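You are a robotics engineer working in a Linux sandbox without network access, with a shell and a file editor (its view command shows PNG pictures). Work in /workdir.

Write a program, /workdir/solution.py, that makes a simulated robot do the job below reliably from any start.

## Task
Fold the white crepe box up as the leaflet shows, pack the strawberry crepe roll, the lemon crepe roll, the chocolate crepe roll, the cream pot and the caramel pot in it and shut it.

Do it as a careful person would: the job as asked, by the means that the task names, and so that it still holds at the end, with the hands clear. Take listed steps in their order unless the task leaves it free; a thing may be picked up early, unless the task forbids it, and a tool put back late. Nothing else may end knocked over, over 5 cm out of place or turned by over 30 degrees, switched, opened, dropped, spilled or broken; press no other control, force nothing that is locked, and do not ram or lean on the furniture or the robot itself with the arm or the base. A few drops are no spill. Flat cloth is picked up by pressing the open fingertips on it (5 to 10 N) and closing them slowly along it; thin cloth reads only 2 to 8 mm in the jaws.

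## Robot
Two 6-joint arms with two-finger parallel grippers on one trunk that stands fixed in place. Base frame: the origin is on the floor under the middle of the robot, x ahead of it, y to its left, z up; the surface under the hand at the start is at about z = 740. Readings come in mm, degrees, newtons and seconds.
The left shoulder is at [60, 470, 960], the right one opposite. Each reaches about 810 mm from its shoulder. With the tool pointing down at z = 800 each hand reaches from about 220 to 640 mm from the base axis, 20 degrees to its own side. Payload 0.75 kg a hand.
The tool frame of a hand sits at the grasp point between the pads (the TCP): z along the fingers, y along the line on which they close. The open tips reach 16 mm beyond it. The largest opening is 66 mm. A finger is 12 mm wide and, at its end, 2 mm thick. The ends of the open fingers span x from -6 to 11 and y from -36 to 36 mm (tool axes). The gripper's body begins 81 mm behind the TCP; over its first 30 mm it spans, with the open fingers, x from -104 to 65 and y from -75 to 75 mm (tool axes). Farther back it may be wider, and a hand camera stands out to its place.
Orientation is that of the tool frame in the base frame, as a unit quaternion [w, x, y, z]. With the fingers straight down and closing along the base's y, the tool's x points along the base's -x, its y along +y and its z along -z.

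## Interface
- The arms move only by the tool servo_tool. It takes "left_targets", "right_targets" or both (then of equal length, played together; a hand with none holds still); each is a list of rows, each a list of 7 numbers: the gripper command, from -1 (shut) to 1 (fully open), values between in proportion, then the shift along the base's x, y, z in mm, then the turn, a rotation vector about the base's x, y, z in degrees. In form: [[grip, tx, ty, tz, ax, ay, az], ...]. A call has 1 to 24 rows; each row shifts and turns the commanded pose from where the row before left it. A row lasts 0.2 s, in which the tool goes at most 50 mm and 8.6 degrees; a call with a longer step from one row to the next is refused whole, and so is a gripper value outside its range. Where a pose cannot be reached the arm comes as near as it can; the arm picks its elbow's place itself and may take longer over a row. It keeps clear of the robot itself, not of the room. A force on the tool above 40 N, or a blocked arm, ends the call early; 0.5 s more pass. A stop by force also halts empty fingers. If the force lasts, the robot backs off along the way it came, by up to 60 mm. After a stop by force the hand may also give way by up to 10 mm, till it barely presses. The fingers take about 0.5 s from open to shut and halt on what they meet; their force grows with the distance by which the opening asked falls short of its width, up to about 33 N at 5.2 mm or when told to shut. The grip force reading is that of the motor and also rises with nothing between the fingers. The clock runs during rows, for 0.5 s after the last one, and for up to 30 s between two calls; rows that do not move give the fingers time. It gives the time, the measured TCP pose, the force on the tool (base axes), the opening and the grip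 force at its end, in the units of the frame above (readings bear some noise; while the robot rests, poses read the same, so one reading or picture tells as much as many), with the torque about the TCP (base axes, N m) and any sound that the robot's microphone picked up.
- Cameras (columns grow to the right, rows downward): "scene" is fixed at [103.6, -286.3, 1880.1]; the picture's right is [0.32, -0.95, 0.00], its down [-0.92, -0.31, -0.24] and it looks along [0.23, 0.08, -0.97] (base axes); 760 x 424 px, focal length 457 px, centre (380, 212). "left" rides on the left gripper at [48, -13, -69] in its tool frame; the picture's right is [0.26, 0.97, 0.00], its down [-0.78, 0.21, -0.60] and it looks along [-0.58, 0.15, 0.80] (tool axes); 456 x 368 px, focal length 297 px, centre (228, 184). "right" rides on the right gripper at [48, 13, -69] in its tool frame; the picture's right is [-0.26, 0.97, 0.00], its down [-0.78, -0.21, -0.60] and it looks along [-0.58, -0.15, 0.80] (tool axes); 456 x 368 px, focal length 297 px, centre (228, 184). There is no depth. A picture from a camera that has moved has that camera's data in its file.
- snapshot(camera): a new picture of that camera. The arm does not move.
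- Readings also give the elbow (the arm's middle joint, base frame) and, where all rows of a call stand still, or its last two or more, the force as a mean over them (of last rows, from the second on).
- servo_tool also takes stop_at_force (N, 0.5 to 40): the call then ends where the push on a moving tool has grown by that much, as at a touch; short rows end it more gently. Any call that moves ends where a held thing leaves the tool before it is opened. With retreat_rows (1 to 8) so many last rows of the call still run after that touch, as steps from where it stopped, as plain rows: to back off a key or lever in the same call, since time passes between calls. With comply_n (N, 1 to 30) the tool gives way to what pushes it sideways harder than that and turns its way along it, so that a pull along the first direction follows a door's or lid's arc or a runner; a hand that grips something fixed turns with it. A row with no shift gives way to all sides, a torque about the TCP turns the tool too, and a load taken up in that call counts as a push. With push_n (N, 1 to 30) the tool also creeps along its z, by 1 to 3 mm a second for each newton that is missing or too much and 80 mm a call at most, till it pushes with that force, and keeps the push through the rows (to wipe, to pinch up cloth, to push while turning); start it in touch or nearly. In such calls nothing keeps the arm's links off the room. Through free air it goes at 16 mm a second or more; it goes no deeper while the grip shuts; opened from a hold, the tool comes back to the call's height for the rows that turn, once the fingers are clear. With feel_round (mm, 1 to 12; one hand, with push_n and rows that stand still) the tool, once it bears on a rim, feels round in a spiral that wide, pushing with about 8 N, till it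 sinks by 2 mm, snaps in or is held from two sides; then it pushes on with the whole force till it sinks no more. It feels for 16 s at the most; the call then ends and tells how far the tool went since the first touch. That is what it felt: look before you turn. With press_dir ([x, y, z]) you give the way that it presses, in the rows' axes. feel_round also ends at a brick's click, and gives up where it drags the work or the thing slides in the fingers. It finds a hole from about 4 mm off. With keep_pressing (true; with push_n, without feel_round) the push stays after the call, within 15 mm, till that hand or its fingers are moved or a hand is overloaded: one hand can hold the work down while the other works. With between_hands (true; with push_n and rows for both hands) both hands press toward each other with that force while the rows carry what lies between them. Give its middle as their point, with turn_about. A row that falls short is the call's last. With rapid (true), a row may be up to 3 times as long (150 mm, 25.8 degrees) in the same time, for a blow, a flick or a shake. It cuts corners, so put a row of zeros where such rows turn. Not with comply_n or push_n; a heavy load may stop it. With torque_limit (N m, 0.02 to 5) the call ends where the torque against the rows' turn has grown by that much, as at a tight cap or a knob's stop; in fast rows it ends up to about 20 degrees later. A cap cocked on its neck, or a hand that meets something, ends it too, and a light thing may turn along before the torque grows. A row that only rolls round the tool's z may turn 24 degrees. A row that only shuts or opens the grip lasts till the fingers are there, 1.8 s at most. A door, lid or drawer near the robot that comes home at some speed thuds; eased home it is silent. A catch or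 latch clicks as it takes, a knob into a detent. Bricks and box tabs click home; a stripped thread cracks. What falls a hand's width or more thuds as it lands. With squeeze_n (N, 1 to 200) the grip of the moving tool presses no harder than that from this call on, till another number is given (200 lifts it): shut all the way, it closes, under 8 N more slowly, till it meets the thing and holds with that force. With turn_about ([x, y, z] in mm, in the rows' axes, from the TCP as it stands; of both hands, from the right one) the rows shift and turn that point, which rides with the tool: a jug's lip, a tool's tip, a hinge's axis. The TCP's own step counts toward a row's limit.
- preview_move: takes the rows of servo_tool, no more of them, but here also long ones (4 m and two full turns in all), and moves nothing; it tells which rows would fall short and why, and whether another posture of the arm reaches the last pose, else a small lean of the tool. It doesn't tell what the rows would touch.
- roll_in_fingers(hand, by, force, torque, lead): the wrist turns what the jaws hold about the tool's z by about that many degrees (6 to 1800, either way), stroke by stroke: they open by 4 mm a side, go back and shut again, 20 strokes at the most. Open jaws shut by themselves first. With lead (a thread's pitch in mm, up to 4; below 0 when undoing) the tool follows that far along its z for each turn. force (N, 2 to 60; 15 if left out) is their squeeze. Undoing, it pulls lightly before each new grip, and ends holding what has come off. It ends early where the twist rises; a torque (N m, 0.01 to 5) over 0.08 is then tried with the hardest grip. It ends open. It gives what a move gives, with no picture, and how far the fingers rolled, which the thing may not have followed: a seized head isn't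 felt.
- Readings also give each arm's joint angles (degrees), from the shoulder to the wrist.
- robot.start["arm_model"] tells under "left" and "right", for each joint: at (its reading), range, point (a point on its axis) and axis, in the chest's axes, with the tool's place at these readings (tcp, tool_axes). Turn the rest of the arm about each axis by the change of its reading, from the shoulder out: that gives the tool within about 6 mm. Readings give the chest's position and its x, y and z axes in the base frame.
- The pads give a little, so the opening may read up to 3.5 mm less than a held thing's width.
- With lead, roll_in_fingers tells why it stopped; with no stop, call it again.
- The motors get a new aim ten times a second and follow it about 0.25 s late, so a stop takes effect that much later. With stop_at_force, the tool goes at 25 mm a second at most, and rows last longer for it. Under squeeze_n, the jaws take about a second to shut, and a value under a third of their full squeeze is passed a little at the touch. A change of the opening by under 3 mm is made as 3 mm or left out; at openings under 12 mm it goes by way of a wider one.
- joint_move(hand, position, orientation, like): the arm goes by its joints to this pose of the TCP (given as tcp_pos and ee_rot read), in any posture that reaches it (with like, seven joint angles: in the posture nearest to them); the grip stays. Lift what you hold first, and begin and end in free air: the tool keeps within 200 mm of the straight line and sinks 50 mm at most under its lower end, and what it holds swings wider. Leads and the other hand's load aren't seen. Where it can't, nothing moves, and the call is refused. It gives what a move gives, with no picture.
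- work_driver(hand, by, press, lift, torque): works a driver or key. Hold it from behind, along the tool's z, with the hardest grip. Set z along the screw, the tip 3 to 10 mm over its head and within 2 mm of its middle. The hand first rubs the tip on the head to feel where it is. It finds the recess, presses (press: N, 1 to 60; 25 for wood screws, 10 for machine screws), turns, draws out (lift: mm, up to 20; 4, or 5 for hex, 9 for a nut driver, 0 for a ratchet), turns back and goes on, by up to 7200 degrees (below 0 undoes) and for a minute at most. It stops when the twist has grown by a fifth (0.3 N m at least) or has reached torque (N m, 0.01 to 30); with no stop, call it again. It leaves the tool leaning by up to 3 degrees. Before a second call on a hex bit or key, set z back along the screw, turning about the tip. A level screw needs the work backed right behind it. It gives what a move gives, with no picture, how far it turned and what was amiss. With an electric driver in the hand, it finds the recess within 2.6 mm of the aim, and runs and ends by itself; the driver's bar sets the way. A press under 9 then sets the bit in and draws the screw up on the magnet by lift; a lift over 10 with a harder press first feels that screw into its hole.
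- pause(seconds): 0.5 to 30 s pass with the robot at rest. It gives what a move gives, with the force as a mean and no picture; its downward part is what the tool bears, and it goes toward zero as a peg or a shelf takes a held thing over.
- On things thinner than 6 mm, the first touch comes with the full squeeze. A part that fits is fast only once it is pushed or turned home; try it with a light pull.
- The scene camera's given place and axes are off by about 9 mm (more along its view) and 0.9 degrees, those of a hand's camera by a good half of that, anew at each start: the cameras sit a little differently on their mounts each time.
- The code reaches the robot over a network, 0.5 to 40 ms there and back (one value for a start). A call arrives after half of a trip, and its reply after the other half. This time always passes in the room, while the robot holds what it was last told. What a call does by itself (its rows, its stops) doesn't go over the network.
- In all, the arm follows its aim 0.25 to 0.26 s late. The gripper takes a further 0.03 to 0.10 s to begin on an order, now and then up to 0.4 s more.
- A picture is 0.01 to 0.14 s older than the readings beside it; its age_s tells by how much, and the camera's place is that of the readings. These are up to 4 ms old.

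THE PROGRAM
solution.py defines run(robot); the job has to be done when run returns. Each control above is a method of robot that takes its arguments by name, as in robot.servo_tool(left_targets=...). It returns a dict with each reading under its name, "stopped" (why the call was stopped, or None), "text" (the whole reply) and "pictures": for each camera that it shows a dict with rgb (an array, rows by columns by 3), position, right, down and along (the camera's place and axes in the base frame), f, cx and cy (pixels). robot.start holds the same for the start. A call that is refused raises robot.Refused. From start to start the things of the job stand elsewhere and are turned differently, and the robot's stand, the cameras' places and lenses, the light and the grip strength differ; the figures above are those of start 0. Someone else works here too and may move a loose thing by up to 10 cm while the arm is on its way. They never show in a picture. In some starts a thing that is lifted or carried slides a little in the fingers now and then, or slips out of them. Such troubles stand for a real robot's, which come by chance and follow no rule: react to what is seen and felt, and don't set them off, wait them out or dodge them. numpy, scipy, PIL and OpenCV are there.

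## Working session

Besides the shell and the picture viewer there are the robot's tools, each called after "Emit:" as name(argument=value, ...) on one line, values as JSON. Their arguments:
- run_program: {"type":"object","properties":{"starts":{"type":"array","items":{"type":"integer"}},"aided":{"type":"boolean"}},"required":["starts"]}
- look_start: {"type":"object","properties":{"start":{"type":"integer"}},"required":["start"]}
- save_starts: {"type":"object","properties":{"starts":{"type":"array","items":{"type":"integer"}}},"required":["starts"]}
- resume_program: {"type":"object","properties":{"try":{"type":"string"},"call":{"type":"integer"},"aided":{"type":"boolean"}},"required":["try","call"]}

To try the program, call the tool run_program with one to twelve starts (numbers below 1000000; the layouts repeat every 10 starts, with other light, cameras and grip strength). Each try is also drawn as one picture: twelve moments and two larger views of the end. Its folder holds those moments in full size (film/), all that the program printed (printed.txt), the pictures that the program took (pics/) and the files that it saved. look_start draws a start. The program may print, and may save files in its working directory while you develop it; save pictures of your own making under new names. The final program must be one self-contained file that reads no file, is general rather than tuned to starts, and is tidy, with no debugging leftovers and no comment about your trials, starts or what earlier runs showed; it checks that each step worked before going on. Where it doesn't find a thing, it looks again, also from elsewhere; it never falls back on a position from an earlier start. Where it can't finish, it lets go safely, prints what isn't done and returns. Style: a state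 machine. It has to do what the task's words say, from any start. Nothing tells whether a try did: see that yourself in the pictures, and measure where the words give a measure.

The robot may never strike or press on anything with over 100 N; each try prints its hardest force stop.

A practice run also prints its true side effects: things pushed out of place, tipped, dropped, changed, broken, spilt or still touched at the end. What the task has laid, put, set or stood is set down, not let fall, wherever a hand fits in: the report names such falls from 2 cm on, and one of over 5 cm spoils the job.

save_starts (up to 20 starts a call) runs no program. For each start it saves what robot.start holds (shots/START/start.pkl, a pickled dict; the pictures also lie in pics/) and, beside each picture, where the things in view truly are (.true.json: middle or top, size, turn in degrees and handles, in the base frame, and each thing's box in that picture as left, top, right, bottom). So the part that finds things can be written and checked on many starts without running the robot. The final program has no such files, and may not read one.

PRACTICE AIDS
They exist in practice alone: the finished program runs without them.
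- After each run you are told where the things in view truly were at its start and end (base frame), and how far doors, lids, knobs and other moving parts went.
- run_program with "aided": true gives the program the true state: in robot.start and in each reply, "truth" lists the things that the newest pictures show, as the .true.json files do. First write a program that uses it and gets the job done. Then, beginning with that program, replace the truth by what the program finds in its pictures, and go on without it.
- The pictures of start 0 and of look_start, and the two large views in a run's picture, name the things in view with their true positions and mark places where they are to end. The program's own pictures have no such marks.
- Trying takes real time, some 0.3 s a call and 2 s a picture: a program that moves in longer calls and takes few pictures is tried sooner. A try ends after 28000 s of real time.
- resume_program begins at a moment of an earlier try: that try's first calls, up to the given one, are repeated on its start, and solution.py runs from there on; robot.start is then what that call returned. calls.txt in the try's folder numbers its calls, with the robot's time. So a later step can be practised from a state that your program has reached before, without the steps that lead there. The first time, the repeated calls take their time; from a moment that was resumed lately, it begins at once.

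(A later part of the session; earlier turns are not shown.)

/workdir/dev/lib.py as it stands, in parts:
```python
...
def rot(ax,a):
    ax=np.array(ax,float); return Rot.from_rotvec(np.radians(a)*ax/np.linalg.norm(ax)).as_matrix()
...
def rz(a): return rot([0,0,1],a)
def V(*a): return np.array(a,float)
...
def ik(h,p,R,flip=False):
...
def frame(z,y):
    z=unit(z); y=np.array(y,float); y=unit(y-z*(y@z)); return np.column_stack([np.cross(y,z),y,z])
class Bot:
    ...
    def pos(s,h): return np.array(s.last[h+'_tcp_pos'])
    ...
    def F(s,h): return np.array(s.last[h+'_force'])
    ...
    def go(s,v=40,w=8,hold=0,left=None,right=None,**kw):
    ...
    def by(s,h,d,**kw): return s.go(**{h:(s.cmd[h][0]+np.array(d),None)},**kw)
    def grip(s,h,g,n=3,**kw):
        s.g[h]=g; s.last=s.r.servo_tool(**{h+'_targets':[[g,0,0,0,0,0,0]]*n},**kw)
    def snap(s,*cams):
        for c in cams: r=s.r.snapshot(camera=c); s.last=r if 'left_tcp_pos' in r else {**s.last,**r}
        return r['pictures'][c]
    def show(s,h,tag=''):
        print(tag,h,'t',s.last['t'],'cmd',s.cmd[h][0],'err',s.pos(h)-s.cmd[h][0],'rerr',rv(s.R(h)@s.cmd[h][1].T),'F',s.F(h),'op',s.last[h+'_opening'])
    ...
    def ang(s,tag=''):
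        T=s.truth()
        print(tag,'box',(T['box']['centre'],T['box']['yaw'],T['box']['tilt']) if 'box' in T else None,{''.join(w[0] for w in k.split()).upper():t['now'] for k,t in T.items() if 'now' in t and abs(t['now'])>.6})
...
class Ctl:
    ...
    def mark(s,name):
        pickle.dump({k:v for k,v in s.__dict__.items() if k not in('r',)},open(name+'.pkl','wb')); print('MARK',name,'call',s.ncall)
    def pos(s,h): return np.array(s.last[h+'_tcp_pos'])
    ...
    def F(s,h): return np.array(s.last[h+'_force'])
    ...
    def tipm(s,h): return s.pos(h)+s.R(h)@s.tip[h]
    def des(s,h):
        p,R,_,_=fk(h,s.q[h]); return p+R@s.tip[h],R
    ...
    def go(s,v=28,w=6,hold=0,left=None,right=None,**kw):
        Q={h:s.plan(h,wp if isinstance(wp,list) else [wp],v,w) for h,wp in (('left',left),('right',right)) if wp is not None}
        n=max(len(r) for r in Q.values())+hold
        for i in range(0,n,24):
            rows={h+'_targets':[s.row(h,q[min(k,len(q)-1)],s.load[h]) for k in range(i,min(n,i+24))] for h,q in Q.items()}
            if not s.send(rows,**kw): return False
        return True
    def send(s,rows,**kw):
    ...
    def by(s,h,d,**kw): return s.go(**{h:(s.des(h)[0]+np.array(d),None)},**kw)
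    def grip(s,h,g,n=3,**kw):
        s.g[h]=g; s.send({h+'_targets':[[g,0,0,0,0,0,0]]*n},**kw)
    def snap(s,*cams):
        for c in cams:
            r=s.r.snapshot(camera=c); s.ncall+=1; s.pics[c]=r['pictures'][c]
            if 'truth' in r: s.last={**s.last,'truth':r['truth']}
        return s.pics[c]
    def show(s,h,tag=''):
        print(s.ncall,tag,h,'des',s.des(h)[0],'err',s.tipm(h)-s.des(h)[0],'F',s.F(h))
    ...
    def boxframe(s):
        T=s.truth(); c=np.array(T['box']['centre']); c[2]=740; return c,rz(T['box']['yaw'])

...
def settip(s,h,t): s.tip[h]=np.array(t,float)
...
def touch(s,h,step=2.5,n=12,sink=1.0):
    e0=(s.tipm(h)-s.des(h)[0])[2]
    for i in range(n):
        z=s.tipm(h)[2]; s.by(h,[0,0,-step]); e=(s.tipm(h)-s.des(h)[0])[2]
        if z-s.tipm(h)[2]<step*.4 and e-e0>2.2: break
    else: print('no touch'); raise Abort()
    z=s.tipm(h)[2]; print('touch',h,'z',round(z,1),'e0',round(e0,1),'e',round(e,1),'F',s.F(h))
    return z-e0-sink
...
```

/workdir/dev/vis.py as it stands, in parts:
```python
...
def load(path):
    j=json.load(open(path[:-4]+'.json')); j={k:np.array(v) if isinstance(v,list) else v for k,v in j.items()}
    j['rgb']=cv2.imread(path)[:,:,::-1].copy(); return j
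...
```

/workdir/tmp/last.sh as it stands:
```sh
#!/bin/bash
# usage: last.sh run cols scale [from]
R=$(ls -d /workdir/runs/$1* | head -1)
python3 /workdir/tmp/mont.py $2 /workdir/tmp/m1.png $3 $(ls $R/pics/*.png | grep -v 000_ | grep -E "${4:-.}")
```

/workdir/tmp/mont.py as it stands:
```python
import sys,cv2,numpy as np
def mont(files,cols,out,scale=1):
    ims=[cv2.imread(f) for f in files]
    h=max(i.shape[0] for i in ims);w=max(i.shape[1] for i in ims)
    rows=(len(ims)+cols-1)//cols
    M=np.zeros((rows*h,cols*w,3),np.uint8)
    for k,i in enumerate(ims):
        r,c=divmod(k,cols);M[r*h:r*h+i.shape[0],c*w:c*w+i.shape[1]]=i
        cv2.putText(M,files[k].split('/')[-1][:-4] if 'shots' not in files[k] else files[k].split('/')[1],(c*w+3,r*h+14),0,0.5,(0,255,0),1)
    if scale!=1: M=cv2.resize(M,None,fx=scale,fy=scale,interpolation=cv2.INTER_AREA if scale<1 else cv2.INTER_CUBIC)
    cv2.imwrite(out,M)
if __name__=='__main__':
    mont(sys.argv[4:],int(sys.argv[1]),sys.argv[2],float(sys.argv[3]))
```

```bash
cd /workdir; cat runs/015*/log.txt; bash tmp/last.sh 015 3 1
```

```text
 box ([487.0, -20.0, 741.0], -178.0, 0) {}
touch left z 743.6 e0 2.8 e 5.6 F [-7.9 11.   9. ]
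touch left z 755.1 e0 -1.2 e 3.1 F [-0.7  0.5  7. ]
z 743.583847966983 740.8369429932775 roll -2.314500907600249
touch left z 743.8 e0 2.7 e 5.8 F [-7.5 11.1  6.6]
24  left des [393.3  26.8 738. ] err [ 1.5 -2.2  5.8] F [-7.5 11.1  6.6]
 box ([488.0, -21.0, 741.0], -178.0, 0) {}
MARK a call 25
26  left des [393.3  26.8 738. ] err [ 2.  -2.7  5.7] F [-4.7  6.9 16.8]
27  left des [393.3  26.8 738. ] err [ 3.2 -2.9  5.7] F [-4.7  7.7 17.7]
63.6 5.8
 box ([488.0, -21.0, 741.0], -178.0, 0) {}
29  left des [392.1  26.7 738. ] err [ 3.3 -2.6  5.9] F [-4.1  6.8 14.4]
3 63.6 6.3
 box ([488.0, -21.0, 741.0], -178.0, 0) {'RS': 3.2}
30  left des [392.1  26.7 738. ] err [ 3.5 -2.5  5.7] F [-3.6  4.1 12.8]
6 63.4 5.6
 box ([488.0, -21.0, 741.0], -178.0, 0) {'RS': 7.0}
31  left des [392.1  26.7 738. ] err [ 3.6 -2.2  5.3] F [ 0.5 -2.1 13.5]
10 63.1 6.4
 box ([488.0, -21.0, 741.0], -178.0, 0) {'RS': 11.5}
32  left des [392.1  26.7 738. ] err [6.4 0.5 3.5] F [ 3.5 -2.5 10.2]
15 46.8 0.0
 box ([483.0, -19.0, 741.0], -178.0, 0) {}
33  left des [392.1  26.7 738. ] err [5.3 2.5 0.4] F [-6.7  8.8  9.5]
20 33.2 0.6
 box ([477.0, -16.0, 741.0], -177.0, 0) {}
34  left des [392.1  26.7 738. ] err [-1.7  5.8 -7.9] F [-13.3  12.6   3.2]
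30 8.2 0.0
 box ([465.0, -12.0, 741.0], -175.0, 0) {}
workdir/dev/lib.py", line 185, in run
    try: f(robot)
         ~^^^^^^^
  File "solution.py", line 21, in run
    b.go(left=(p,Rr(a0+a)),w=3); b.show(h); print(a,b.last['left_opening'],b.last['left_grasp_force']); b.ang()
    ~~~~^^^^^^^^^^^^^^^^^^^^^^^
  File "/workdir/dev/lib.py", line 138, in go
    Q={h:s.plan(h,wp if isinstance(wp,list) else [wp],v,w) for h,wp in (('left',left),('right',right)) if wp is not None}
         ~~~~~~^^^^^^^^^^^^^^^^^^^^^^^^^^^^^^^^^^^^^^^^^^^
  File "/workdir/dev/lib.py", line 133, in plan
    if q is None: raise ValueError(f'unreachable {h} {p2}')
                  ^^^^^^^^^^^^^^^^^^^^^^^^^^^^^^^^^^^^^^^^^
ValueError: unreachable left [392.1  26.7 738. ]
```

View /workdir/tmp/m1.png

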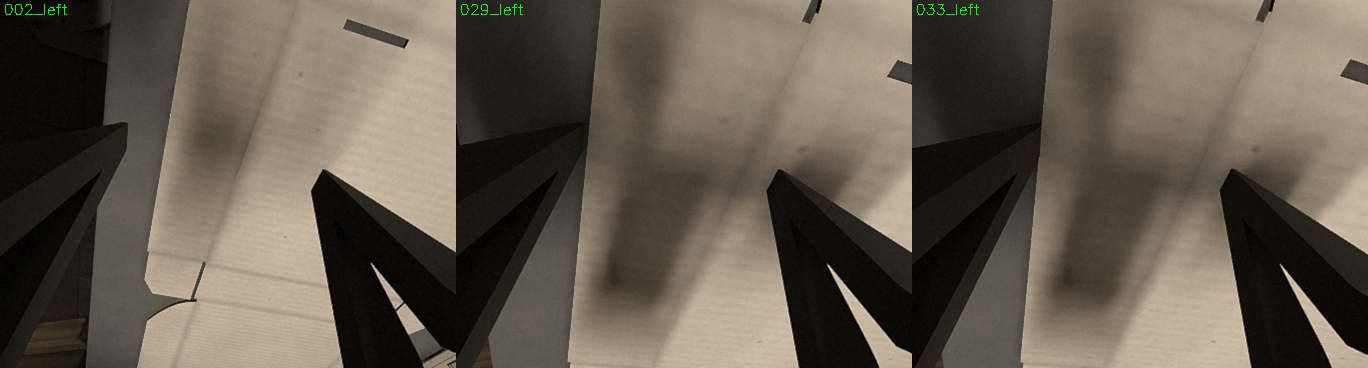

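```bash
cd /workdir; cat > solution.py <<'E'
import sys; sys.path.insert(0,'/workdir/dev')
from lib import *
@experiment
def run(robot):
    b=Ctl(robot,'/workdir/runs/015_start1/a.pkl'); c,B=b.boxframe(); W=lambda *p:c+B@V(*p)
    h='left'; o=B[:,0]; ax=np.cross(o,[0,0,1]); R0=frame([0,0,-1],-o)
    Rr=lambda a:rot(ax,a)@R0
    a0=-2.3
    b.load[h]=V(0,0,-18); b.by(h,[0,0,0]); b.show(h)
    b.g[h]=-1
    b.go(left=b.des(h),hold=5,squeeze_n=16); b.show(h); print(b.last['left_opening'],b.last['left_grasp_force']); b.ang()
    b.settip(h,(0,b.last['left_opening']/2+1,16))
    p=b.des(h)[0]
    for a in (5,10,14,18,22,26,30,34):
        b.go(left=(p,Rr(a0+a)),w=3); b.show(h); print(a,b.last['left_opening'],b.last['left_grasp_force'],b.last['left_ft_torque']); b.ang()
        if b.last['left_opening']<50: break
    b.snap('left'); b.mark('b')
    b.grip(h,1); b.ang()
    b.load[h]=V(0,0,0); b.by(h,[0,0,0]); b.ang()
    b.go(left=(p+V(0,0,3),Rr(a0)),w=5); b.ang(); b.snap('left')
    for i in range(2): robot.pause(seconds=5); b.by('left',[0,0,0]); b.ang('wait')
E
cat > tmp/log.sh <<'E'
#!/bin/bash
R=$(ls -dt /workdir/runs/* | head -1); echo $R; cat $R/log.txt
E
chmod +x tmp/log.sh
```

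```text
(no output)
```

Emit:
resume_program(try="015_start1", call=25, aided=true)

```text
start 1: the program ran to its end; ended at 35 s after 10 calls; force stops 0; side effects: takeaway is still touched; picture: runs/016_start1/film.png
truly, at the start (base frame, mm): white crepe box middle [487.0, -20.0, 741.0], turned -178.0 degrees; strawberry crepe roll middle [384.0, 328.0, 750.0], turned -49.0 degrees; white crepe box inside top [487.0, -22.0, 743.0], turned -178.0 degrees; lemon crepe roll middle [609.0, 349.0, 750.0], turned -95.0 degrees; chocolate crepe roll middle [735.0, -402.0, 750.0], turned 110.0 degrees; cream pot middle [339.0, -415.0, 750.0], turned -160.0 degrees; caramel pot middle [585.0, -493.0, 750.0], turned 176.0 degrees; white crepe box right lid wing middle [378.0, -289.0, 741.0], turned to 0.0 degrees (shut 90.0, open 0.0); white crepe box lid middle [496.0, -281.0, 741.0], turned to 0.0 degrees (shut 90.0, open 0.0); white crepe box right front ear middle [354.0, 108.0, 741.0], turned to -0.0 degrees (shut 90.0, open 0.0); white crepe box right back ear middle [363.0, -157.0, 741.0], turned to 0.0 degrees (shut 90.0, open 0.0); white crepe box lid flap middle [500.0, -405.0, 741.0], turned to 0.0 degrees (shut 90.0, open 0.0); white crepe box back wall middle [491.0, -153.0, 741.0], turned to -0.0 degrees (shut 90.0, open 0.0); white crepe box right side middle [358.0, -25.0, 741.0], turned to 0.0 degrees (shut 90.0, open 0.0); white crepe box left lid wing middle [614.0, -281.0, 741.0], turned to 0.0 degrees (shut 90.0, open 0.0); white crepe box front wall middle [482.0, 113.0, 741.0], turned to -0.0 degrees (shut 90.0, open 0.0)
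truly, at the end (base frame, mm): white crepe box middle [487.0, -23.0, 741.0], turned -178.0 degrees; strawberry crepe roll middle [384.0, 328.0, 750.0], turned -49.0 degrees; lemon crepe roll middle [609.0, 349.0, 750.0], turned -95.0 degrees; chocolate crepe roll middle [735.0, -402.0, 750.0], turned 110.0 degrees; cream pot middle [339.0, -415.0, 750.0], turned -160.0 degrees; caramel pot middle [585.0, -493.0, 750.0], turned 176.0 degrees; white crepe box right side middle [359.0, -27.0, 744.0], turned to 4.8 degrees (shut 90.0, open 0.0); white crepe box right front ear middle [354.0, 105.0, 744.0], turned to 0.1 degrees (shut 90.0, open 0.0); white crepe box front wall middle [482.0, 111.0, 742.0], turned to 0.1 degrees (shut 90.0, open 0.0); white crepe box wall top middle [481.0, 140.0, 742.0], turned to -0.0 degrees (shut 90.0, open 0.0); white crepe box inner wall middle [480.0, 170.0, 742.0], turned to -0.0 degrees (shut 90.0, open 0.0); white crepe box right back ear middle [364.0, -160.0, 744.0], turned to 0.0 degrees (shut 90.0, open 0.0); white crepe box back wall middle [491.0, -156.0, 741.0], turned to 0.0 degrees (shut 90.0, open 0.0); white crepe box left side middle [615.0, -18.0, 742.0], turned to -0.0 degrees (shut 90.0, open 0.0); white crepe box left front ear middle [610.0, 114.0, 742.0], turned to 0.0 degrees (shut 90.0, open 0.0); white crepe box right lid wing middle [378.0, -292.0, 742.0], turned to 0.1 degrees (shut 90.0, open 0.0)
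truly, parts that move: white crepe box right lid wing turns from 90 (shut) to 0 (open) degrees: 0 at the start, 0 to 0.1 on the way, 0.1 at the end; white crepe box lid turns from 90 (shut) to 0 (open) degrees: 0 at the start, 0 to 0 on the way, 0 at the end; white crepe box right front ear turns from 90 (shut) to 0 (open) degrees: -0 at the start, -0 to 0.1 on the way, 0.1 at the end; white crepe box right back ear turns from 90 (shut) to 0 (open) degrees: 0 at the start, 0 to 0.1 on the way, 0 at the end; white crepe box lid flap turns from 90 (shut) to 0 (open) degrees: 0 at the start, 0 to 0 on the way, 0 at the end; white crepe box back wall turns from 90 (shut) to 0 (open) degrees: -0 at the start, -0 to -0 on the way, 0 at the end; white crepe box right side turns from 90 (shut) to 0 (open) degrees: 0 at the start, 0 to 21.2 on the way, 4.8 at the end; white crepe box left lid wing turns from 90 (shut) to 0 (open) degrees: 0 at the start, 0 to 0 on the way, 0 at the end
ABORTED
```

```bash
cd /workdir; tmp/log.sh
```

```text
/workdir/runs/016_start1
26  left des [393.3  26.8 738. ] err [ 2.4 -2.9  5.7] F [-1.1  1.8 23.6]
27  left des [393.3  26.8 738. ] err [ 2.9 -2.9  5.7] F [-0.2  1.1 24.6]
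63.4 12.8
 box ([488.0, -21.0, 741.0], -178.0, 0) {}
28  left des [392.   26.7 737.9] err [ 3.2 -2.6  5.6] F [-5.2  6.7 20.7]
5 63.2 13.4 [0.04, -0.93, 0.0]
 box ([488.0, -21.0, 741.0], -178.0, 0) {'RS': 5.5}
29  left des [392.   26.7 737.9] err [ 3.7 -2.4  5.4] F [-5.2  4.9 20.5]
10 62.9 12.3 [0.07, -1.01, 0.06]
 box ([488.0, -21.0, 741.0], -178.0, 0) {'RS': 11.5}
30  left des [392.   26.7 737.9] err [ 4.  -2.4  5. ] F [-5.7  7.6 21.6]
14 62.6 11.7 [0.06, -1.08, 0.05]
 box ([488.0, -21.0, 741.0], -178.0, 0) {'RS': 16.6}
31  left des [392.   26.7 737.9] err [ 4.3 -2.2  4.7] F [-5.5  5.7 21.6]
18 62.1 11.9 [0.0, -1.02, 0.07]
 box ([488.0, -21.0, 741.0], -178.0, 0) {'RS': 21.2}
32  left des [392.   26.7 737.9] err [ 6.6  1.9 -1. ] F [ 2.5 -2.4 17. ]
22 28.6 0.1 [0.11, -0.25, -0.07]
 box ([476.0, -17.0, 741.0], -177.0, 0) {'RS': 4.8}
MARK b call 33
!! 34 ["left hand out of reach, approached as far as the arm can: row 1 (row 1: the arm can't take that pose from this posture; short by 0.0 mm and 3.0 degrees)"]
Traceback (most recent call last):
  File "/workdir/dev/lib.py", line 185, in run
    try: f(robot)
         ~^^^^^^^
  File "solution.py", line 18, in run
    b.grip(h,1); b.ang()
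    ~~~~~~^^^^^
  File "/workdir/dev/lib.py", line 168, in grip
    s.g[h]=g; s.send({h+'_targets':[[g,0,0,0,0,0,0]]*n},**kw)
              ~~~~~~^^^^^^^^^^^^^^^^^^^^^^^^^^^^^^^^^^^^^^^^^
  File "/workdir/dev/lib.py", line 151, in send
    if 'stop_at_force' not in kw: s.snap('scene'); raise Abort()
                                                   ^^^^^^^^^^^^^
lib.Abort
```

```bash
cd /workdir; cat > solution.py <<'E'
import sys; sys.path.insert(0,'/workdir/dev')
from lib import *
@experiment
def run(robot):
    b=Ctl(robot); c,B=b.boxframe(); W=lambda *p:c+B@V(*p)
    h='left'; o=B[:,0]; ax=np.cross(o,[0,0,1]); R0=frame([0,0,-1],-o)
    Rr=lambda a:rot(ax,a)@R0
    def st(tag): print(tag,'op',b.last[h+'_opening'],b.last[h+'_grasp_force'],'err',b.tipm(h)-b.des(h)[0],'F',b.F(h),end=''); b.ang()
    b.settip(h,(0,34,16))
    Y=-30; X=92
    b.go(left=(W(X,Y,90),Rr(0)),right=(V(330,-400,1000),None)); b.snap('left')
    b.go(left=(W(X,Y,12),Rr(6)),v=15); b.touch(h,step=2); z1=b.tipm(h)[2]
    b.go(left=(W(X,Y,22),Rr(-12)),v=15); b.touch(h,step=2); z2=(b.pos(h)+b.R(h)@V(0,-34,16))[2]
    a0=np.degrees((z2-z1)/68); print('z',z1,z2,'roll',a0)
    b.go(left=(W(X,Y,10),Rr(a0)),v=15); b.touch(h,step=2); b.snap('left'); b.mark('a')
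    b.load[h]=V(0,0,-20); b.by(h,[0,0,0])
    b.g[h]=-1
    b.go(left=b.des(h),hold=5,squeeze_n=27); st('squeezed')
    b.settip(h,(0,b.last['left_opening']/2+1,16))
    p=b.des(h)[0]
    for a in (10,20,25,30,35,40,45,50):
        b.go(left=(p,Rr(a0+a)),w=3); st(a)
        if b.last['left_opening']<45: break
    b.snap('left'); b.mark('b')
    b.load[h]=V(0,0,-5)
    b.go(left=(p,Rr(a0+a-12)),w=3); st('back')
    b.grip(h,1); st('open')
    b.load[h]=V(0,0,0); b.settip(h,(0,34,16))
    b.go(left=(p+V(0,0,6),Rr(-10)),w=5); st('up'); b.snap('left'); b.mark('c')
    robot.pause(seconds=10); b.by('left',[0,0,0]); st('wait')
E
```

```text
(no output)
```

Emit:
run_program(starts=[0], aided=true)

```text
start 0: the program ran to its end; ended at 12 s after 12 calls; force stops 0; side effects: none; picture: runs/017_start0/film.png
truly, at the start (base frame, mm): white crepe box middle [397.0, 154.0, 741.0], turned 178.0 degrees; strawberry crepe roll middle [451.0, 466.0, 750.0], turned -32.0 degrees; white crepe box inside top [397.0, 152.0, 743.0], turned 178.0 degrees; lemon crepe roll middle [654.0, 356.0, 750.0], turned -144.0 degrees; chocolate crepe roll middle [624.0, -430.0, 750.0], turned -144.0 degrees; cream pot middle [348.0, -395.0, 750.0], turned -99.0 degrees; caramel pot middle [328.0, -513.0, 750.0], turned -80.0 degrees; white crepe box right lid wing middle [271.0, -107.0, 741.0], turned to 0.0 degrees (shut 90.0, open 0.0); white crepe box lid middle [389.0, -107.0, 741.0], turned to 0.0 degrees (shut 90.0, open 0.0); white crepe box lid flap middle [385.0, -231.0, 741.0], turned to 0.0 degrees (shut 90.0, open 0.0); white crepe box right side middle [269.0, 158.0, 741.0], turned to 0.0 degrees (shut 90.0, open 0.0); white crepe box right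 front ear middle [273.0, 290.0, 741.0], turned to -0.0 degrees (shut 90.0, open 0.0); white crepe box front wall middle [401.0, 287.0, 741.0], turned to -0.0 degrees (shut 90.0, open 0.0); white crepe box right back ear middle [265.0, 25.0, 741.0], turned to 0.0 degrees (shut 90.0, open 0.0); white crepe box back wall middle [393.0, 21.0, 741.0], turned to -0.0 degrees (shut 90.0, open 0.0); white crepe box left lid wing middle [507.0, -115.0, 741.0], turned to 0.0 degrees (shut 90.0, open 0.0)
truly, at the end (base frame, mm): white crepe box middle [398.0, 153.0, 741.0], turned 178.0 degrees; strawberry crepe roll middle [451.0, 466.0, 750.0], turned -32.0 degrees; white crepe box inside top [398.0, 151.0, 743.0], turned 178.0 degrees; lemon crepe roll middle [654.0, 356.0, 750.0], turned -144.0 degrees; chocolate crepe roll middle [624.0, -430.0, 750.0], turned -144.0 degrees; cream pot middle [348.0, -395.0, 750.0], turned -99.0 degrees; caramel pot middle [328.0, -513.0, 750.0], turned -80.0 degrees; white crepe box right side middle [270.0, 157.0, 742.0], turned to 0.1 degrees (shut 90.0, open 0.0); white crepe box front wall middle [402.0, 286.0, 742.0], turned to 0.0 degrees (shut 90.0, open 0.0); white crepe box right back ear middle [266.0, 24.0, 742.0], turned to 0.0 degrees (shut 90.0, open 0.0); white crepe box wall top middle [403.0, 316.0, 742.0], turned to -0.0 degrees (shut 90.0, open 0.0); white crepe box inner wall middle [404.0, 345.0, 742.0], turned to -0.0 degrees (shut 90.0, open 0.0); white crepe box back wall middle [394.0, 19.0, 741.0], turned to -0.0 degrees (shut 90.0, open 0.0); white crepe box left side middle [526.0, 148.0, 741.0], turned to -0.0 degrees (shut 90.0, open 0.0); white crepe box left front ear middle [530.0, 281.0, 742.0],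 turned to 0.0 degrees (shut 90.0, open 0.0); white crepe box right lid wing middle [271.0, -108.0, 742.0], turned to 0.0 degrees (shut 90.0, open 0.0)
truly, parts that move: white crepe box right lid wing turns from 90 (shut) to 0 (open) degrees: 0 at the start, 0 to 0 on the way, 0 at the end; white crepe box lid turns from 90 (shut) to 0 (open) degrees: 0 at the start, 0 to 0 on the way, 0 at the end; white crepe box lid flap turns from 90 (shut) to 0 (open) degrees: 0 at the start, 0 to 0 on the way, 0 at the end; white crepe box right side turns from 90 (shut) to 0 (open) degrees: 0 at the start, 0 to 0.1 on the way, 0.1 at the end; white crepe box right front ear turns from 90 (shut) to 0 (open) degrees: -0 at the start, -0 to -0 on the way, 0 at the end; white crepe box front wall turns from 90 (shut) to 0 (open) degrees: -0 at the start, -0 to -0 on the way, 0 at the end; white crepe box right back ear turns from 90 (shut) to 0 (open) degrees: 0 at the start, 0 to 0 on the way, 0 at the end; white crepe box back wall turns from 90 (shut) to 0 (open) degrees: -0 at the start, -0 to -0 on the way, -0 at the end
ABORTED
```

```bash
cd /workdir; tmp/log.sh; bash tmp/last.sh 017 4 0.8
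```

```text
/workdir/runs/017_start0
touch left z 742.5 e0 -0.8 e 2.5 F [-5.1  6.4 15.2]
!! 11 ["left hand out of reach, approached as far as the arm can: row 1 (row 1: the arm would meet the robot's body; short by 4.0 mm and 1.0 degrees)"]
             ~~~~~~~^^^^^^^^^^
  File "/workdir/dev/lib.py", line 194, in touch
    z=s.tipm(h)[2]; s.by(h,[0,0,-step]); e=(s.tipm(h)-s.des(h)[0])[2]
                    ~~~~^^^^^^^^^^^^^^^
  File "/workdir/dev/lib.py", line 166, in by
    def by(s,h,d,**kw): return s.go(**{h:(s.des(h)[0]+np.array(d),None)},**kw)
                               ~~~~^^^^^^^^^^^^^^^^^^^^^^^^^^^^^^^^^^^^^^^^^^^
  File "/workdir/dev/lib.py", line 142, in go
    if not s.send(rows,**kw): return False
           ~~~~~~^^^^^^^^^^^
  File "/workdir/dev/lib.py", line 151, in send
    if 'stop_at_force' not in kw: s.snap('scene'); raise Abort()
                                                   ^^^^^^^^^^^^^
lib.Abort
```

View /workdir/tmp/m1.png

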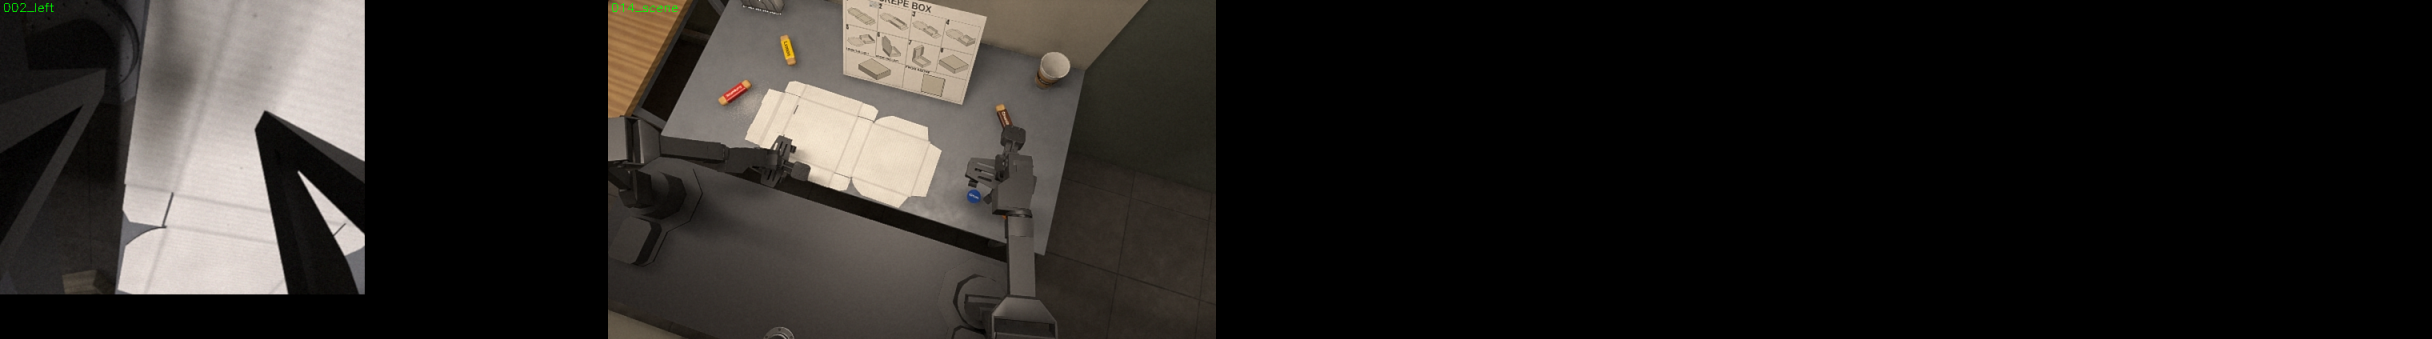

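```bash
cd /workdir; sed -i 's/o=B\[:,0\]/o=-B[:,0]/; s/Y=-30; X=92/Y=-60; X=-92/; s/R0=frame(\[0,0,-1\],-o)/R0=frame([0,0,-1],o)/; s/(0,34,16)/(0,-34,16)/g; s/V(0,-34,16))\[2\]/V(0,34,16))[2]/; s/(0,b.last\[.left_opening.\]\/2+1,16)/(0,-b.last["left_opening"]\/2-1,16)/' solution.py; python3 - <<'E'
import sys; sys.path.insert(0,'dev')
from lib import *
B=rz(178);c=V(397,154,740);o=-B[:,0]; ax=np.cross(o,[0,0,1]); R0=frame([0,0,-1],o)
for a in (-12,0,20,40,50):
    R=rot(ax,a)@R0; print(ik('left',c+B@V(-92,-60,3)-R@V(0,-34,16),R))
E
```

```text
[ 27.2  61.2   0.   49.3   5.2  80.4 -66.1]
[ 29.3  50.8   0.   68.   -0.   61.2 -62.7]
[ 33.5  40.    0.   90.4 -18.7  33.8 -44.3]
[ 38.7  36.1   0.  106.2 -81.   22.9  20. ]
[  41.5   36.9    0.   111.7 -109.3   31.1   50.2]
```

Emit:
run_program(starts=[0], aided=true)

```text
start 0: the program ran to its end; ended at 45 s after 33 calls; force stops 0; side effects: takeaway left side is still touched; picture: runs/018_start0/film.png
truly, at the start (base frame, mm): white crepe box middle [397.0, 154.0, 741.0], turned 178.0 degrees; strawberry crepe roll middle [451.0, 466.0, 750.0], turned -32.0 degrees; white crepe box inside top [397.0, 152.0, 743.0], turned 178.0 degrees; lemon crepe roll middle [654.0, 356.0, 750.0], turned -144.0 degrees; chocolate crepe roll middle [624.0, -430.0, 750.0], turned -144.0 degrees; cream pot middle [348.0, -395.0, 750.0], turned -99.0 degrees; caramel pot middle [328.0, -513.0, 750.0], turned -80.0 degrees; white crepe box right lid wing middle [271.0, -107.0, 741.0], turned to 0.0 degrees (shut 90.0, open 0.0); white crepe box lid middle [389.0, -107.0, 741.0], turned to 0.0 degrees (shut 90.0, open 0.0); white crepe box lid flap middle [385.0, -231.0, 741.0], turned to 0.0 degrees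 (shut 90.0, open 0.0); white crepe box right side middle [269.0, 158.0, 741.0], turned to 0.0 degrees (shut 90.0, open 0.0); white crepe box right front ear middle [273.0, 290.0, 741.0], turned to -0.0 degrees (shut 90.0, open 0.0); white crepe box front wall middle [401.0, 287.0, 741.0], turned to -0.0 degrees (shut 90.0, open 0.0); white crepe box right back ear middle [265.0, 25.0, 741.0], turned to 0.0 degrees (shut 90.0, open 0.0); white crepe box back wall middle [393.0, 21.0, 741.0], turned to -0.0 degrees (shut 90.0, open 0.0); white crepe box left lid wing middle [507.0, -115.0, 741.0], turned to 0.0 degrees (shut 90.0, open 0.0)
truly, at the end (base frame, mm): white crepe box middle [436.0, 154.0, 741.0], turned 174.0 degrees; strawberry crepe roll middle [451.0, 466.0, 750.0], turned -32.0 degrees; white crepe box inside top [436.0, 152.0, 743.0], turned 174.0 degrees; lemon crepe roll middle [654.0, 356.0, 750.0], turned -144.0 degrees; chocolate crepe roll middle [624.0, -430.0, 750.0], turned -144.0 degrees; cream pot middle [348.0, -395.0, 750.0], turned -99.0 degrees; caramel pot middle [328.0, -513.0, 750.0], turned -80.0 degrees; white crepe box left side middle [564.0, 139.0, 741.0], turned to -0.0 degrees (shut 90.0, open 0.0); white crepe box left front ear middle [578.0, 271.0, 742.0], turned to 0.6 degrees (shut 90.0, open 0.0); white crepe box front wall middle [451.0, 286.0, 742.0], turned to 0.0 degrees (shut 90.0, open 0.0); white crepe box wall top middle [455.0, 316.0, 742.0], turned to -0.0 degrees (shut 90.0, open 0.0); white crepe box inner wall middle [458.0, 345.0, 742.0], turned to -0.0 degrees (shut 90.0, open 0.0); white crepe box left back ear middle [549.0, 8.0, 742.0], turned to 0.4 degrees (shut 90.0, open 0.0); white crepe box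 back wall middle [421.0, 21.0, 742.0], turned to 0.0 degrees (shut 90.0, open 0.0); white crepe box right side middle [309.0, 168.0, 742.0], turned to 0.0 degrees (shut 90.0, open 0.0); white crepe box right front ear middle [324.0, 300.0, 742.0], turned to 0.1 degrees (shut 90.0, open 0.0)
truly, parts that move: white crepe box right lid wing turns from 90 (shut) to 0 (open) degrees: 0 at the start, 0 to 0 on the way, 0 at the end; white crepe box lid turns from 90 (shut) to 0 (open) degrees: 0 at the start, 0 to 0 on the way, 0 at the end; white crepe box lid flap turns from 90 (shut) to 0 (open) degrees: 0 at the start, 0 to 0 on the way, 0 at the end; white crepe box right side turns from 90 (shut) to 0 (open) degrees: 0 at the start, 0 to 0 on the way, 0 at the end; white crepe box right front ear turns from 90 (shut) to 0 (open) degrees: -0 at the start, -0 to 0.1 on the way, 0.1 at the end; white crepe box front wall turns from 90 (shut) to 0 (open) degrees: -0 at the start, -0 to 0.2 on the way, 0 at the end; white crepe box right back ear turns from 90 (shut) to 0 (open) degrees: 0 at the start, 0 to 0.1 on the way, 0.1 at the end; white crepe box back wall turns from 90 (shut) to 0 (open) degrees: -0 at the start, -0 to -0 on the way, 0 at the end
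```

```bash
cd /workdir; tmp/log.sh; bash tmp/last.sh 018 4 0.8
```

```text
/workdir/runs/018_start0
touch left z 742.5 e0 1.0 e 4.5 F [-3.3  2.9 10.3]
touch left z 753.4 e0 1.7 e 5.4 F [-15.4   9.5   8.7]
z 742.486986851355 739.6955947004457 roll -2.351985135486048
touch left z 743.5 e0 -3.3 e -0.5 F [-1.   1.2  5.6]
MARK a call 23
squeezed op 49.2 24.9 err [ 1.7  1.5 -2.2] F [11.7 -6.2 20.8] box ([396.0, 154.0, 742.0], 178.0, 0) {}
10 op 6.8 1.3 err [-8.4  1.7 -3.5] F [ 1.4 -1.5 16.6] box ([398.0, 153.0, 742.0], 178.0, 0) {}
MARK b call 27
back op 0.0 0.0 err [-1.9 -1.2  0.7] F [-10.7   5.8   8.9] box ([406.0, 152.0, 742.0], 177.0, 0) {}
open op 65.2 0.0 err [-3.1 -5.   4.2] F [ 1.4 -2.   4.5] box ([430.0, 153.0, 742.0], 174.0, 0) {}
up op 65.2 0.1 err [-1.7 -5.1  4.4] F [-14.7   6.2   5.9] box ([435.0, 154.0, 741.0], 174.0, 0) {}
MARK c call 31
wait op 65.2 0.1 err [-0.3 -5.2  4.2] F [-8.3  3.   5.2] box ([436.0, 154.0, 741.0], 174.0, 0) {}
```

View /workdir/tmp/m1.png

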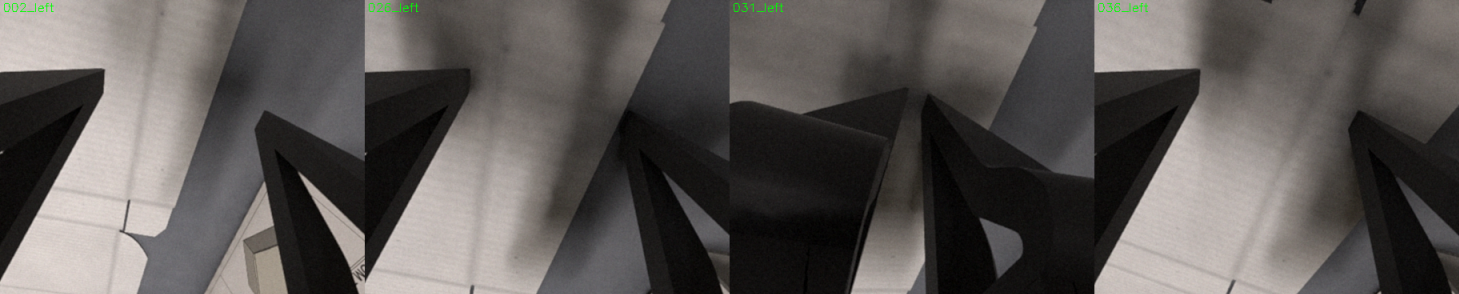

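```bash
cd /workdir; cat > solution.py <<'E'
import sys; sys.path.insert(0,'/workdir/dev')
from lib import *
@experiment
def run(robot):
    b=Ctl(robot,'/workdir/runs/018_start0/a.pkl'); c,B=b.boxframe(); W=lambda *p:c+B@V(*p)
    h='left'; o=-B[:,0]; ax=np.cross(o,[0,0,1]); R0=frame([0,0,-1],o)
    Rr=lambda a:rot(ax,a)@R0
    def st(tag): print(tag,'op',b.last[h+'_opening'],b.last[h+'_grasp_force'],'err',b.tipm(h)-b.des(h)[0],'F',b.F(h),end=''); b.ang()
    a0=-2.3; st('start')
    b.by(h,[0,0,8]); b.by(h,o*4); b.by(h,[0,0,-6]); b.touch(h,step=2); b.snap('left'); st('touch')
    b.load[h]=V(0,0,-20); b.by(h,[0,0,0]); st('press')
    b.g[h]=-1
    b.go(left=b.des(h),hold=5,squeeze_n=10); st('squeezed'); b.snap('left')
    b.settip(h,(0,-b.last["left_opening"]/2-1,16))
    p=b.des(h)[0]
    for a,n in ((7,10),(13,16),(18,21),(23,24),(28,26),(33,26),(38,26),(44,26),(50,26)):
        b.go(left=(p,Rr(a0+a)),w=3,squeeze_n=n); st(a)
        if b.last['left_opening']<45: return
    b.snap('left'); b.mark('b')
    b.load[h]=V(0,0,-5)
    b.go(left=(p,Rr(a0+a-12)),w=3,squeeze_n=10); st('back')
    b.grip(h,1); st('open')
    b.load[h]=V(0,0,0); b.settip(h,(0,-34,16))
    b.go(left=(p+V(0,0,6),Rr(-10)),w=5); st('up'); b.snap('left'); b.mark('c')
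    robot.pause(seconds=10); b.by('left',[0,0,0]); st('wait')
E
```

```text
(no output)
```

Emit:
resume_program(try="018_start0", call=23, aided=true)

```text
start 0: the program ran to its end; ended at 40 s after 20 calls; force stops 1, the hardest at 40 N; side effects: none; picture: runs/019_start0/film.png
truly, at the start (base frame, mm): white crepe box middle [397.0, 154.0, 741.0], turned 178.0 degrees; strawberry crepe roll middle [451.0, 466.0, 750.0], turned -32.0 degrees; white crepe box inside top [397.0, 152.0, 743.0], turned 178.0 degrees; lemon crepe roll middle [654.0, 356.0, 750.0], turned -144.0 degrees; chocolate crepe roll middle [624.0, -430.0, 750.0], turned -144.0 degrees; cream pot middle [348.0, -395.0, 750.0], turned -99.0 degrees; caramel pot middle [328.0, -513.0, 750.0], turned -80.0 degrees; white crepe box right lid wing middle [271.0, -107.0, 741.0], turned to 0.0 degrees (shut 90.0, open 0.0); white crepe box lid middle [389.0, -107.0, 741.0], turned to 0.0 degrees (shut 90.0, open 0.0); white crepe box lid flap middle [385.0, -231.0, 741.0], turned to 0.0 degrees (shut 90.0, open 0.0); white crepe box right side middle [269.0, 158.0, 741.0], turned to 0.0 degrees (shut 90.0, open 0.0); white crepe box right front ear middle [273.0, 290.0, 741.0], turned to -0.0 degrees (shut 90.0, open 0.0); white crepe box front wall middle [401.0, 287.0, 741.0], turned to -0.0 degrees (shut 90.0, open 0.0); white crepe box right back ear middle [265.0, 25.0, 741.0], turned to 0.0 degrees (shut 90.0, open 0.0); white crepe box back wall middle [393.0, 21.0, 741.0], turned to -0.0 degrees (shut 90.0, open 0.0); white crepe box left lid wing middle [507.0, -115.0, 741.0], turned to 0.0 degrees (shut 90.0, open 0.0)
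truly, at the end (base frame, mm): white crepe box middle [403.0, 155.0, 741.0], turned 177.0 degrees; strawberry crepe roll middle [451.0, 466.0, 750.0], turned -32.0 degrees; white crepe box inside top [403.0, 153.0, 743.0], turned 177.0 degrees; lemon crepe roll middle [654.0, 356.0, 750.0], turned -144.0 degrees; chocolate crepe roll middle [624.0, -430.0, 750.0], turned -144.0 degrees; cream pot middle [348.0, -395.0, 750.0], turned -99.0 degrees; caramel pot middle [328.0, -513.0, 750.0], turned -80.0 degrees; white crepe box left side middle [531.0, 149.0, 747.0], turned to 12.5 degrees (shut 90.0, open 0.0); white crepe box left front ear middle [536.0, 281.0, 747.0], turned to 0.0 degrees (shut 90.0, open 0.0); white crepe box front wall middle [409.0, 288.0, 742.0], turned to 0.1 degrees (shut 90.0, open 0.0); white crepe box wall top middle [411.0, 318.0, 742.0], turned to -0.0 degrees (shut 90.0, open 0.0); white crepe box inner wall middle [412.0, 347.0, 742.0], turned to -0.0 degrees (shut 90.0, open 0.0); white crepe box left back ear middle [524.0, 16.0, 747.0], turned to 0.0 degrees (shut 90.0, open 0.0); white crepe box back wall middle [397.0, 22.0, 742.0], turned to 0.0 degrees (shut 90.0, open 0.0); white crepe box right side middle [275.0, 161.0, 742.0], turned to 0.0 degrees (shut 90.0, open 0.0); white crepe box right front ear middle [281.0, 293.0, 742.0], turned to 0.1 degrees (shut 90.0, open 0.0)
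truly, parts that move: white crepe box right lid wing turns from 90 (shut) to 0 (open) degrees: 0 at the start, 0 to 0 on the way, 0 at the end; white crepe box lid turns from 90 (shut) to 0 (open) degrees: 0 at the start, 0 to 0 on the way, 0 at the end; white crepe box lid flap turns from 90 (shut) to 0 (open) degrees: 0 at the start, 0 to 0 on the way, 0 at the end; white crepe box right side turns from 90 (shut) to 0 (open) degrees: 0 at the start, 0 to 0 on the way, 0 at the end; white crepe box right front ear turns from 90 (shut) to 0 (open) degrees: -0 at the start, -0 to 0.1 on the way, 0.1 at the end; white crepe box front wall turns from 90 (shut) to 0 (open) degrees: -0 at the start, -0 to 0.1 on the way, 0.1 at the end; white crepe box right back ear turns from 90 (shut) to 0 (open) degrees: 0 at the start, 0 to 0 on the way, 0 at the end; white crepe box back wall turns from 90 (shut) to 0 (open) degrees: -0 at the start, -0 to -0 on the way, 0 at the end
ABORTED
```

```bash
cd /workdir; tmp/log.sh; bash tmp/last.sh 019 4 0.8
```

```text
/workdir/runs/019_start0
start op 65.6 0.0 err [-1.9  0.8 -0.5] F [-1.   1.2  5.6] box ([397.0, 154.0, 742.0], 178.0, 0) {}
touch left z 743.1 e0 2.3 e 5.1 F [-12.1   7.1   7.4]
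touch op 65.6 0.1 err [ 1.6 -0.4  5.1] F [-12.1   7.1   7.4] box ([397.0, 154.0, 742.0], 178.0, 0) {}
press op 64.8 0.0 err [ 2.6 -0.7  4.3] F [-9.   4.2 25.2] box ([397.0, 154.0, 742.0], 178.0, 0) {}
squeezed op 49.6 9.5 err [ 4.1 -0.2  3.7] F [-3.7  1.5 24.8] box ([401.0, 155.0, 742.0], 178.0, 0) {}
7 op 49.6 8.7 err [ 2.9 -0.2  4.6] F [11.3 -5.6 17.3] box ([401.0, 155.0, 741.0], 178.0, 0) {'LS': 6.8}
13 op 49.6 16.6 err [ 2.4 -0.3  5.2] F [ 8.1 -4.8 19.3] box ([401.0, 155.0, 741.0], 178.0, 0) {'LS': 12.8}
18 op 49.2 20.0 err [ 1.8 -0.4  5.9] F [ 6.6 -4.6 20.9] box ([401.0, 155.0, 741.0], 178.0, 0) {'LS': 17.6}
23 op 49.2 20.0 err [ 1.2 -1.   6.2] F [ 4.6 -3.7 22.8] box ([401.0, 155.0, 741.0], 178.0, 0) {'LS': 23.0}
28 op 49.2 20.0 err [ 0.1 -1.3  6.1] F [ 2.8 -2.4 23.6] box ([401.0, 155.0, 741.0], 178.0, 0) {'LS': 27.8}
33 op 49.2 19.9 err [-1.6 -1.7  5.5] F [-3.4 -0.7 27.1] box ([401.0, 155.0, 741.0], 178.0, 0) {'LS': 33.2}
38 op 49.2 19.4 err [-2.7 -2.   4.9] F [-5.   1.8 25.3] box ([402.0, 155.0, 741.0], 178.0, 0) {'LS': 38.5}
!! 42 ['stops so far: 1, the hardest at 40 N', 'stopped in row 2 (left hand): the force on the tool passed its limit at 40 N (the readings are from after the stop); the commanded pose is now the measured one']
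Traceback (most recent call last):
  File "/workdir/dev/lib.py", line 185, in run
    try: f(robot)
         ~^^^^^^^
  File "solution.py", line 17, in run
    b.go(left=(p,Rr(a0+a)),w=3,squeeze_n=n); st(a)
    ~~~~^^^^^^^^^^^^^^^^^^^^^^^^^^^^^^^^^^^
  File "/workdir/dev/lib.py", line 142, in go
    if not s.send(rows,**kw): return False
           ~~~~~~^^^^^^^^^^^
  File "/workdir/dev/lib.py", line 151, in send
    if 'stop_at_force' not in kw: s.snap('scene'); raise Abort()
                                                   ^^^^^^^^^^^^^
lib.Abort
```

View /workdir/tmp/m1.png

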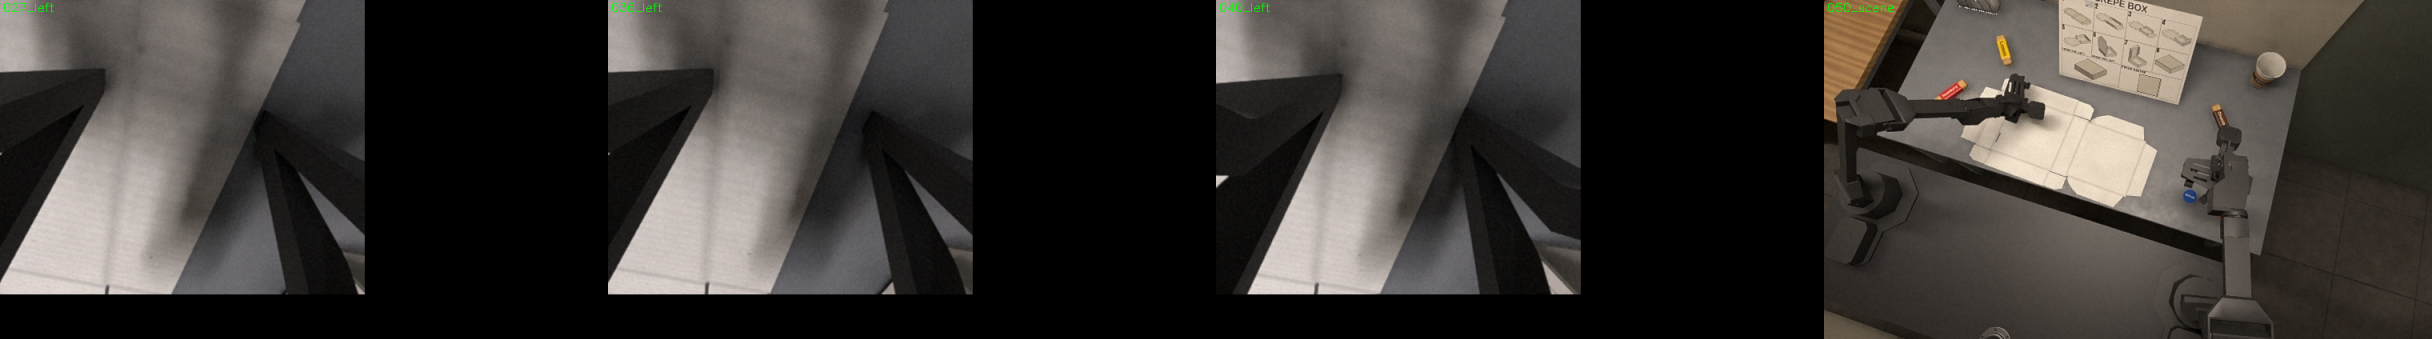

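```bash
cd /workdir; cat > solution.py <<'E'
import sys; sys.path.insert(0,'/workdir/dev')
from lib import *
@experiment
def run(robot):
    b=Ctl(robot,'/workdir/runs/018_start0/a.pkl'); c,B=b.boxframe(); W=lambda *p:c+B@V(*p)
    h='left'; o=-B[:,0]; ax=np.cross(o,[0,0,1]); R0=frame([0,0,-1],o)
    Rr=lambda a:rot(ax,a)@R0
    def st(tag): print(tag,'op',b.last[h+'_opening'],b.last[h+'_grasp_force'],'err',b.tipm(h)-b.des(h)[0],'F',b.F(h),end=''); b.ang()
    def tip(): b.settip(h,(0,-b.last["left_opening"]/2-1,16))
    a0=-2.3
    b.by(h,[0,0,8]); b.by(h,o*4); b.by(h,[0,0,-6]); b.touch(h,step=2)
    b.load[h]=V(0,0,-16); b.by(h,[0,0,0])
    b.g[h]=-1
    b.go(left=b.des(h),hold=5,squeeze_n=10); st('squeezed'); tip()
    p=b.des(h)[0]
    b.go(left=(p,Rr(a0+8)),w=3,squeeze_n=10)
    b.go(left=(p,Rr(a0+30)),w=3,squeeze_n=22); st('up')
    for cyc in range(6):
        b.load[h]=V(0,0,-6)
        b.go(left=(p,Rr(a0+5)),w=5,squeeze_n=6); st('back')
        b.load[h]=V(0,0,0); b.go(left=(p+V(0,0,10),Rr(a0+5)))
        b.grip(h,1,squeeze_n=200); tip(); st('open')
        b.go(left=(p+V(0,0,12)-o*2,Rr(-8 if cyc<2 else 0)),w=5); st('free')
        b.go(left=(p-o*2,None),v=5); b.load[h]=V(0,0,-12); b.by(h,[0,0,0])
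        for i in range(12):
            op=b.last['left_opening']
            if op<6: break
            b.g[h]=max(op-9,0)/33-1; b.settip(h,(0,-max(op-6,0)/2-1,16)); b.go(left=(p,None),hold=2); 
            if b.last['left_grasp_force']>20 and op-b.last['left_opening']<3: break
        tip(); st('closed'); b.g[h]=-1
        for a in (10,20,30):
            b.go(left=(p,Rr(a0+a)),w=3,hold=1); tip(); st(a)
        b.snap('scene'); b.mark(f'c{cyc}')
        if b.last['left_opening']<8: break
    b.send({'left_targets':[[-1,0,0,0,0,0,0]]*2}); st('held')
    b.load[h]=V(0,0,0); b.go(left=(p+V(0,0,5),Rr(-8)),w=5); st('back'); b.grip(h,1); st('open'); b.snap('left')
    for i in range(2): robot.pause(seconds=10); b.by('left',[0,0,0]); st('wait')
E
```

```text
(no output)
```

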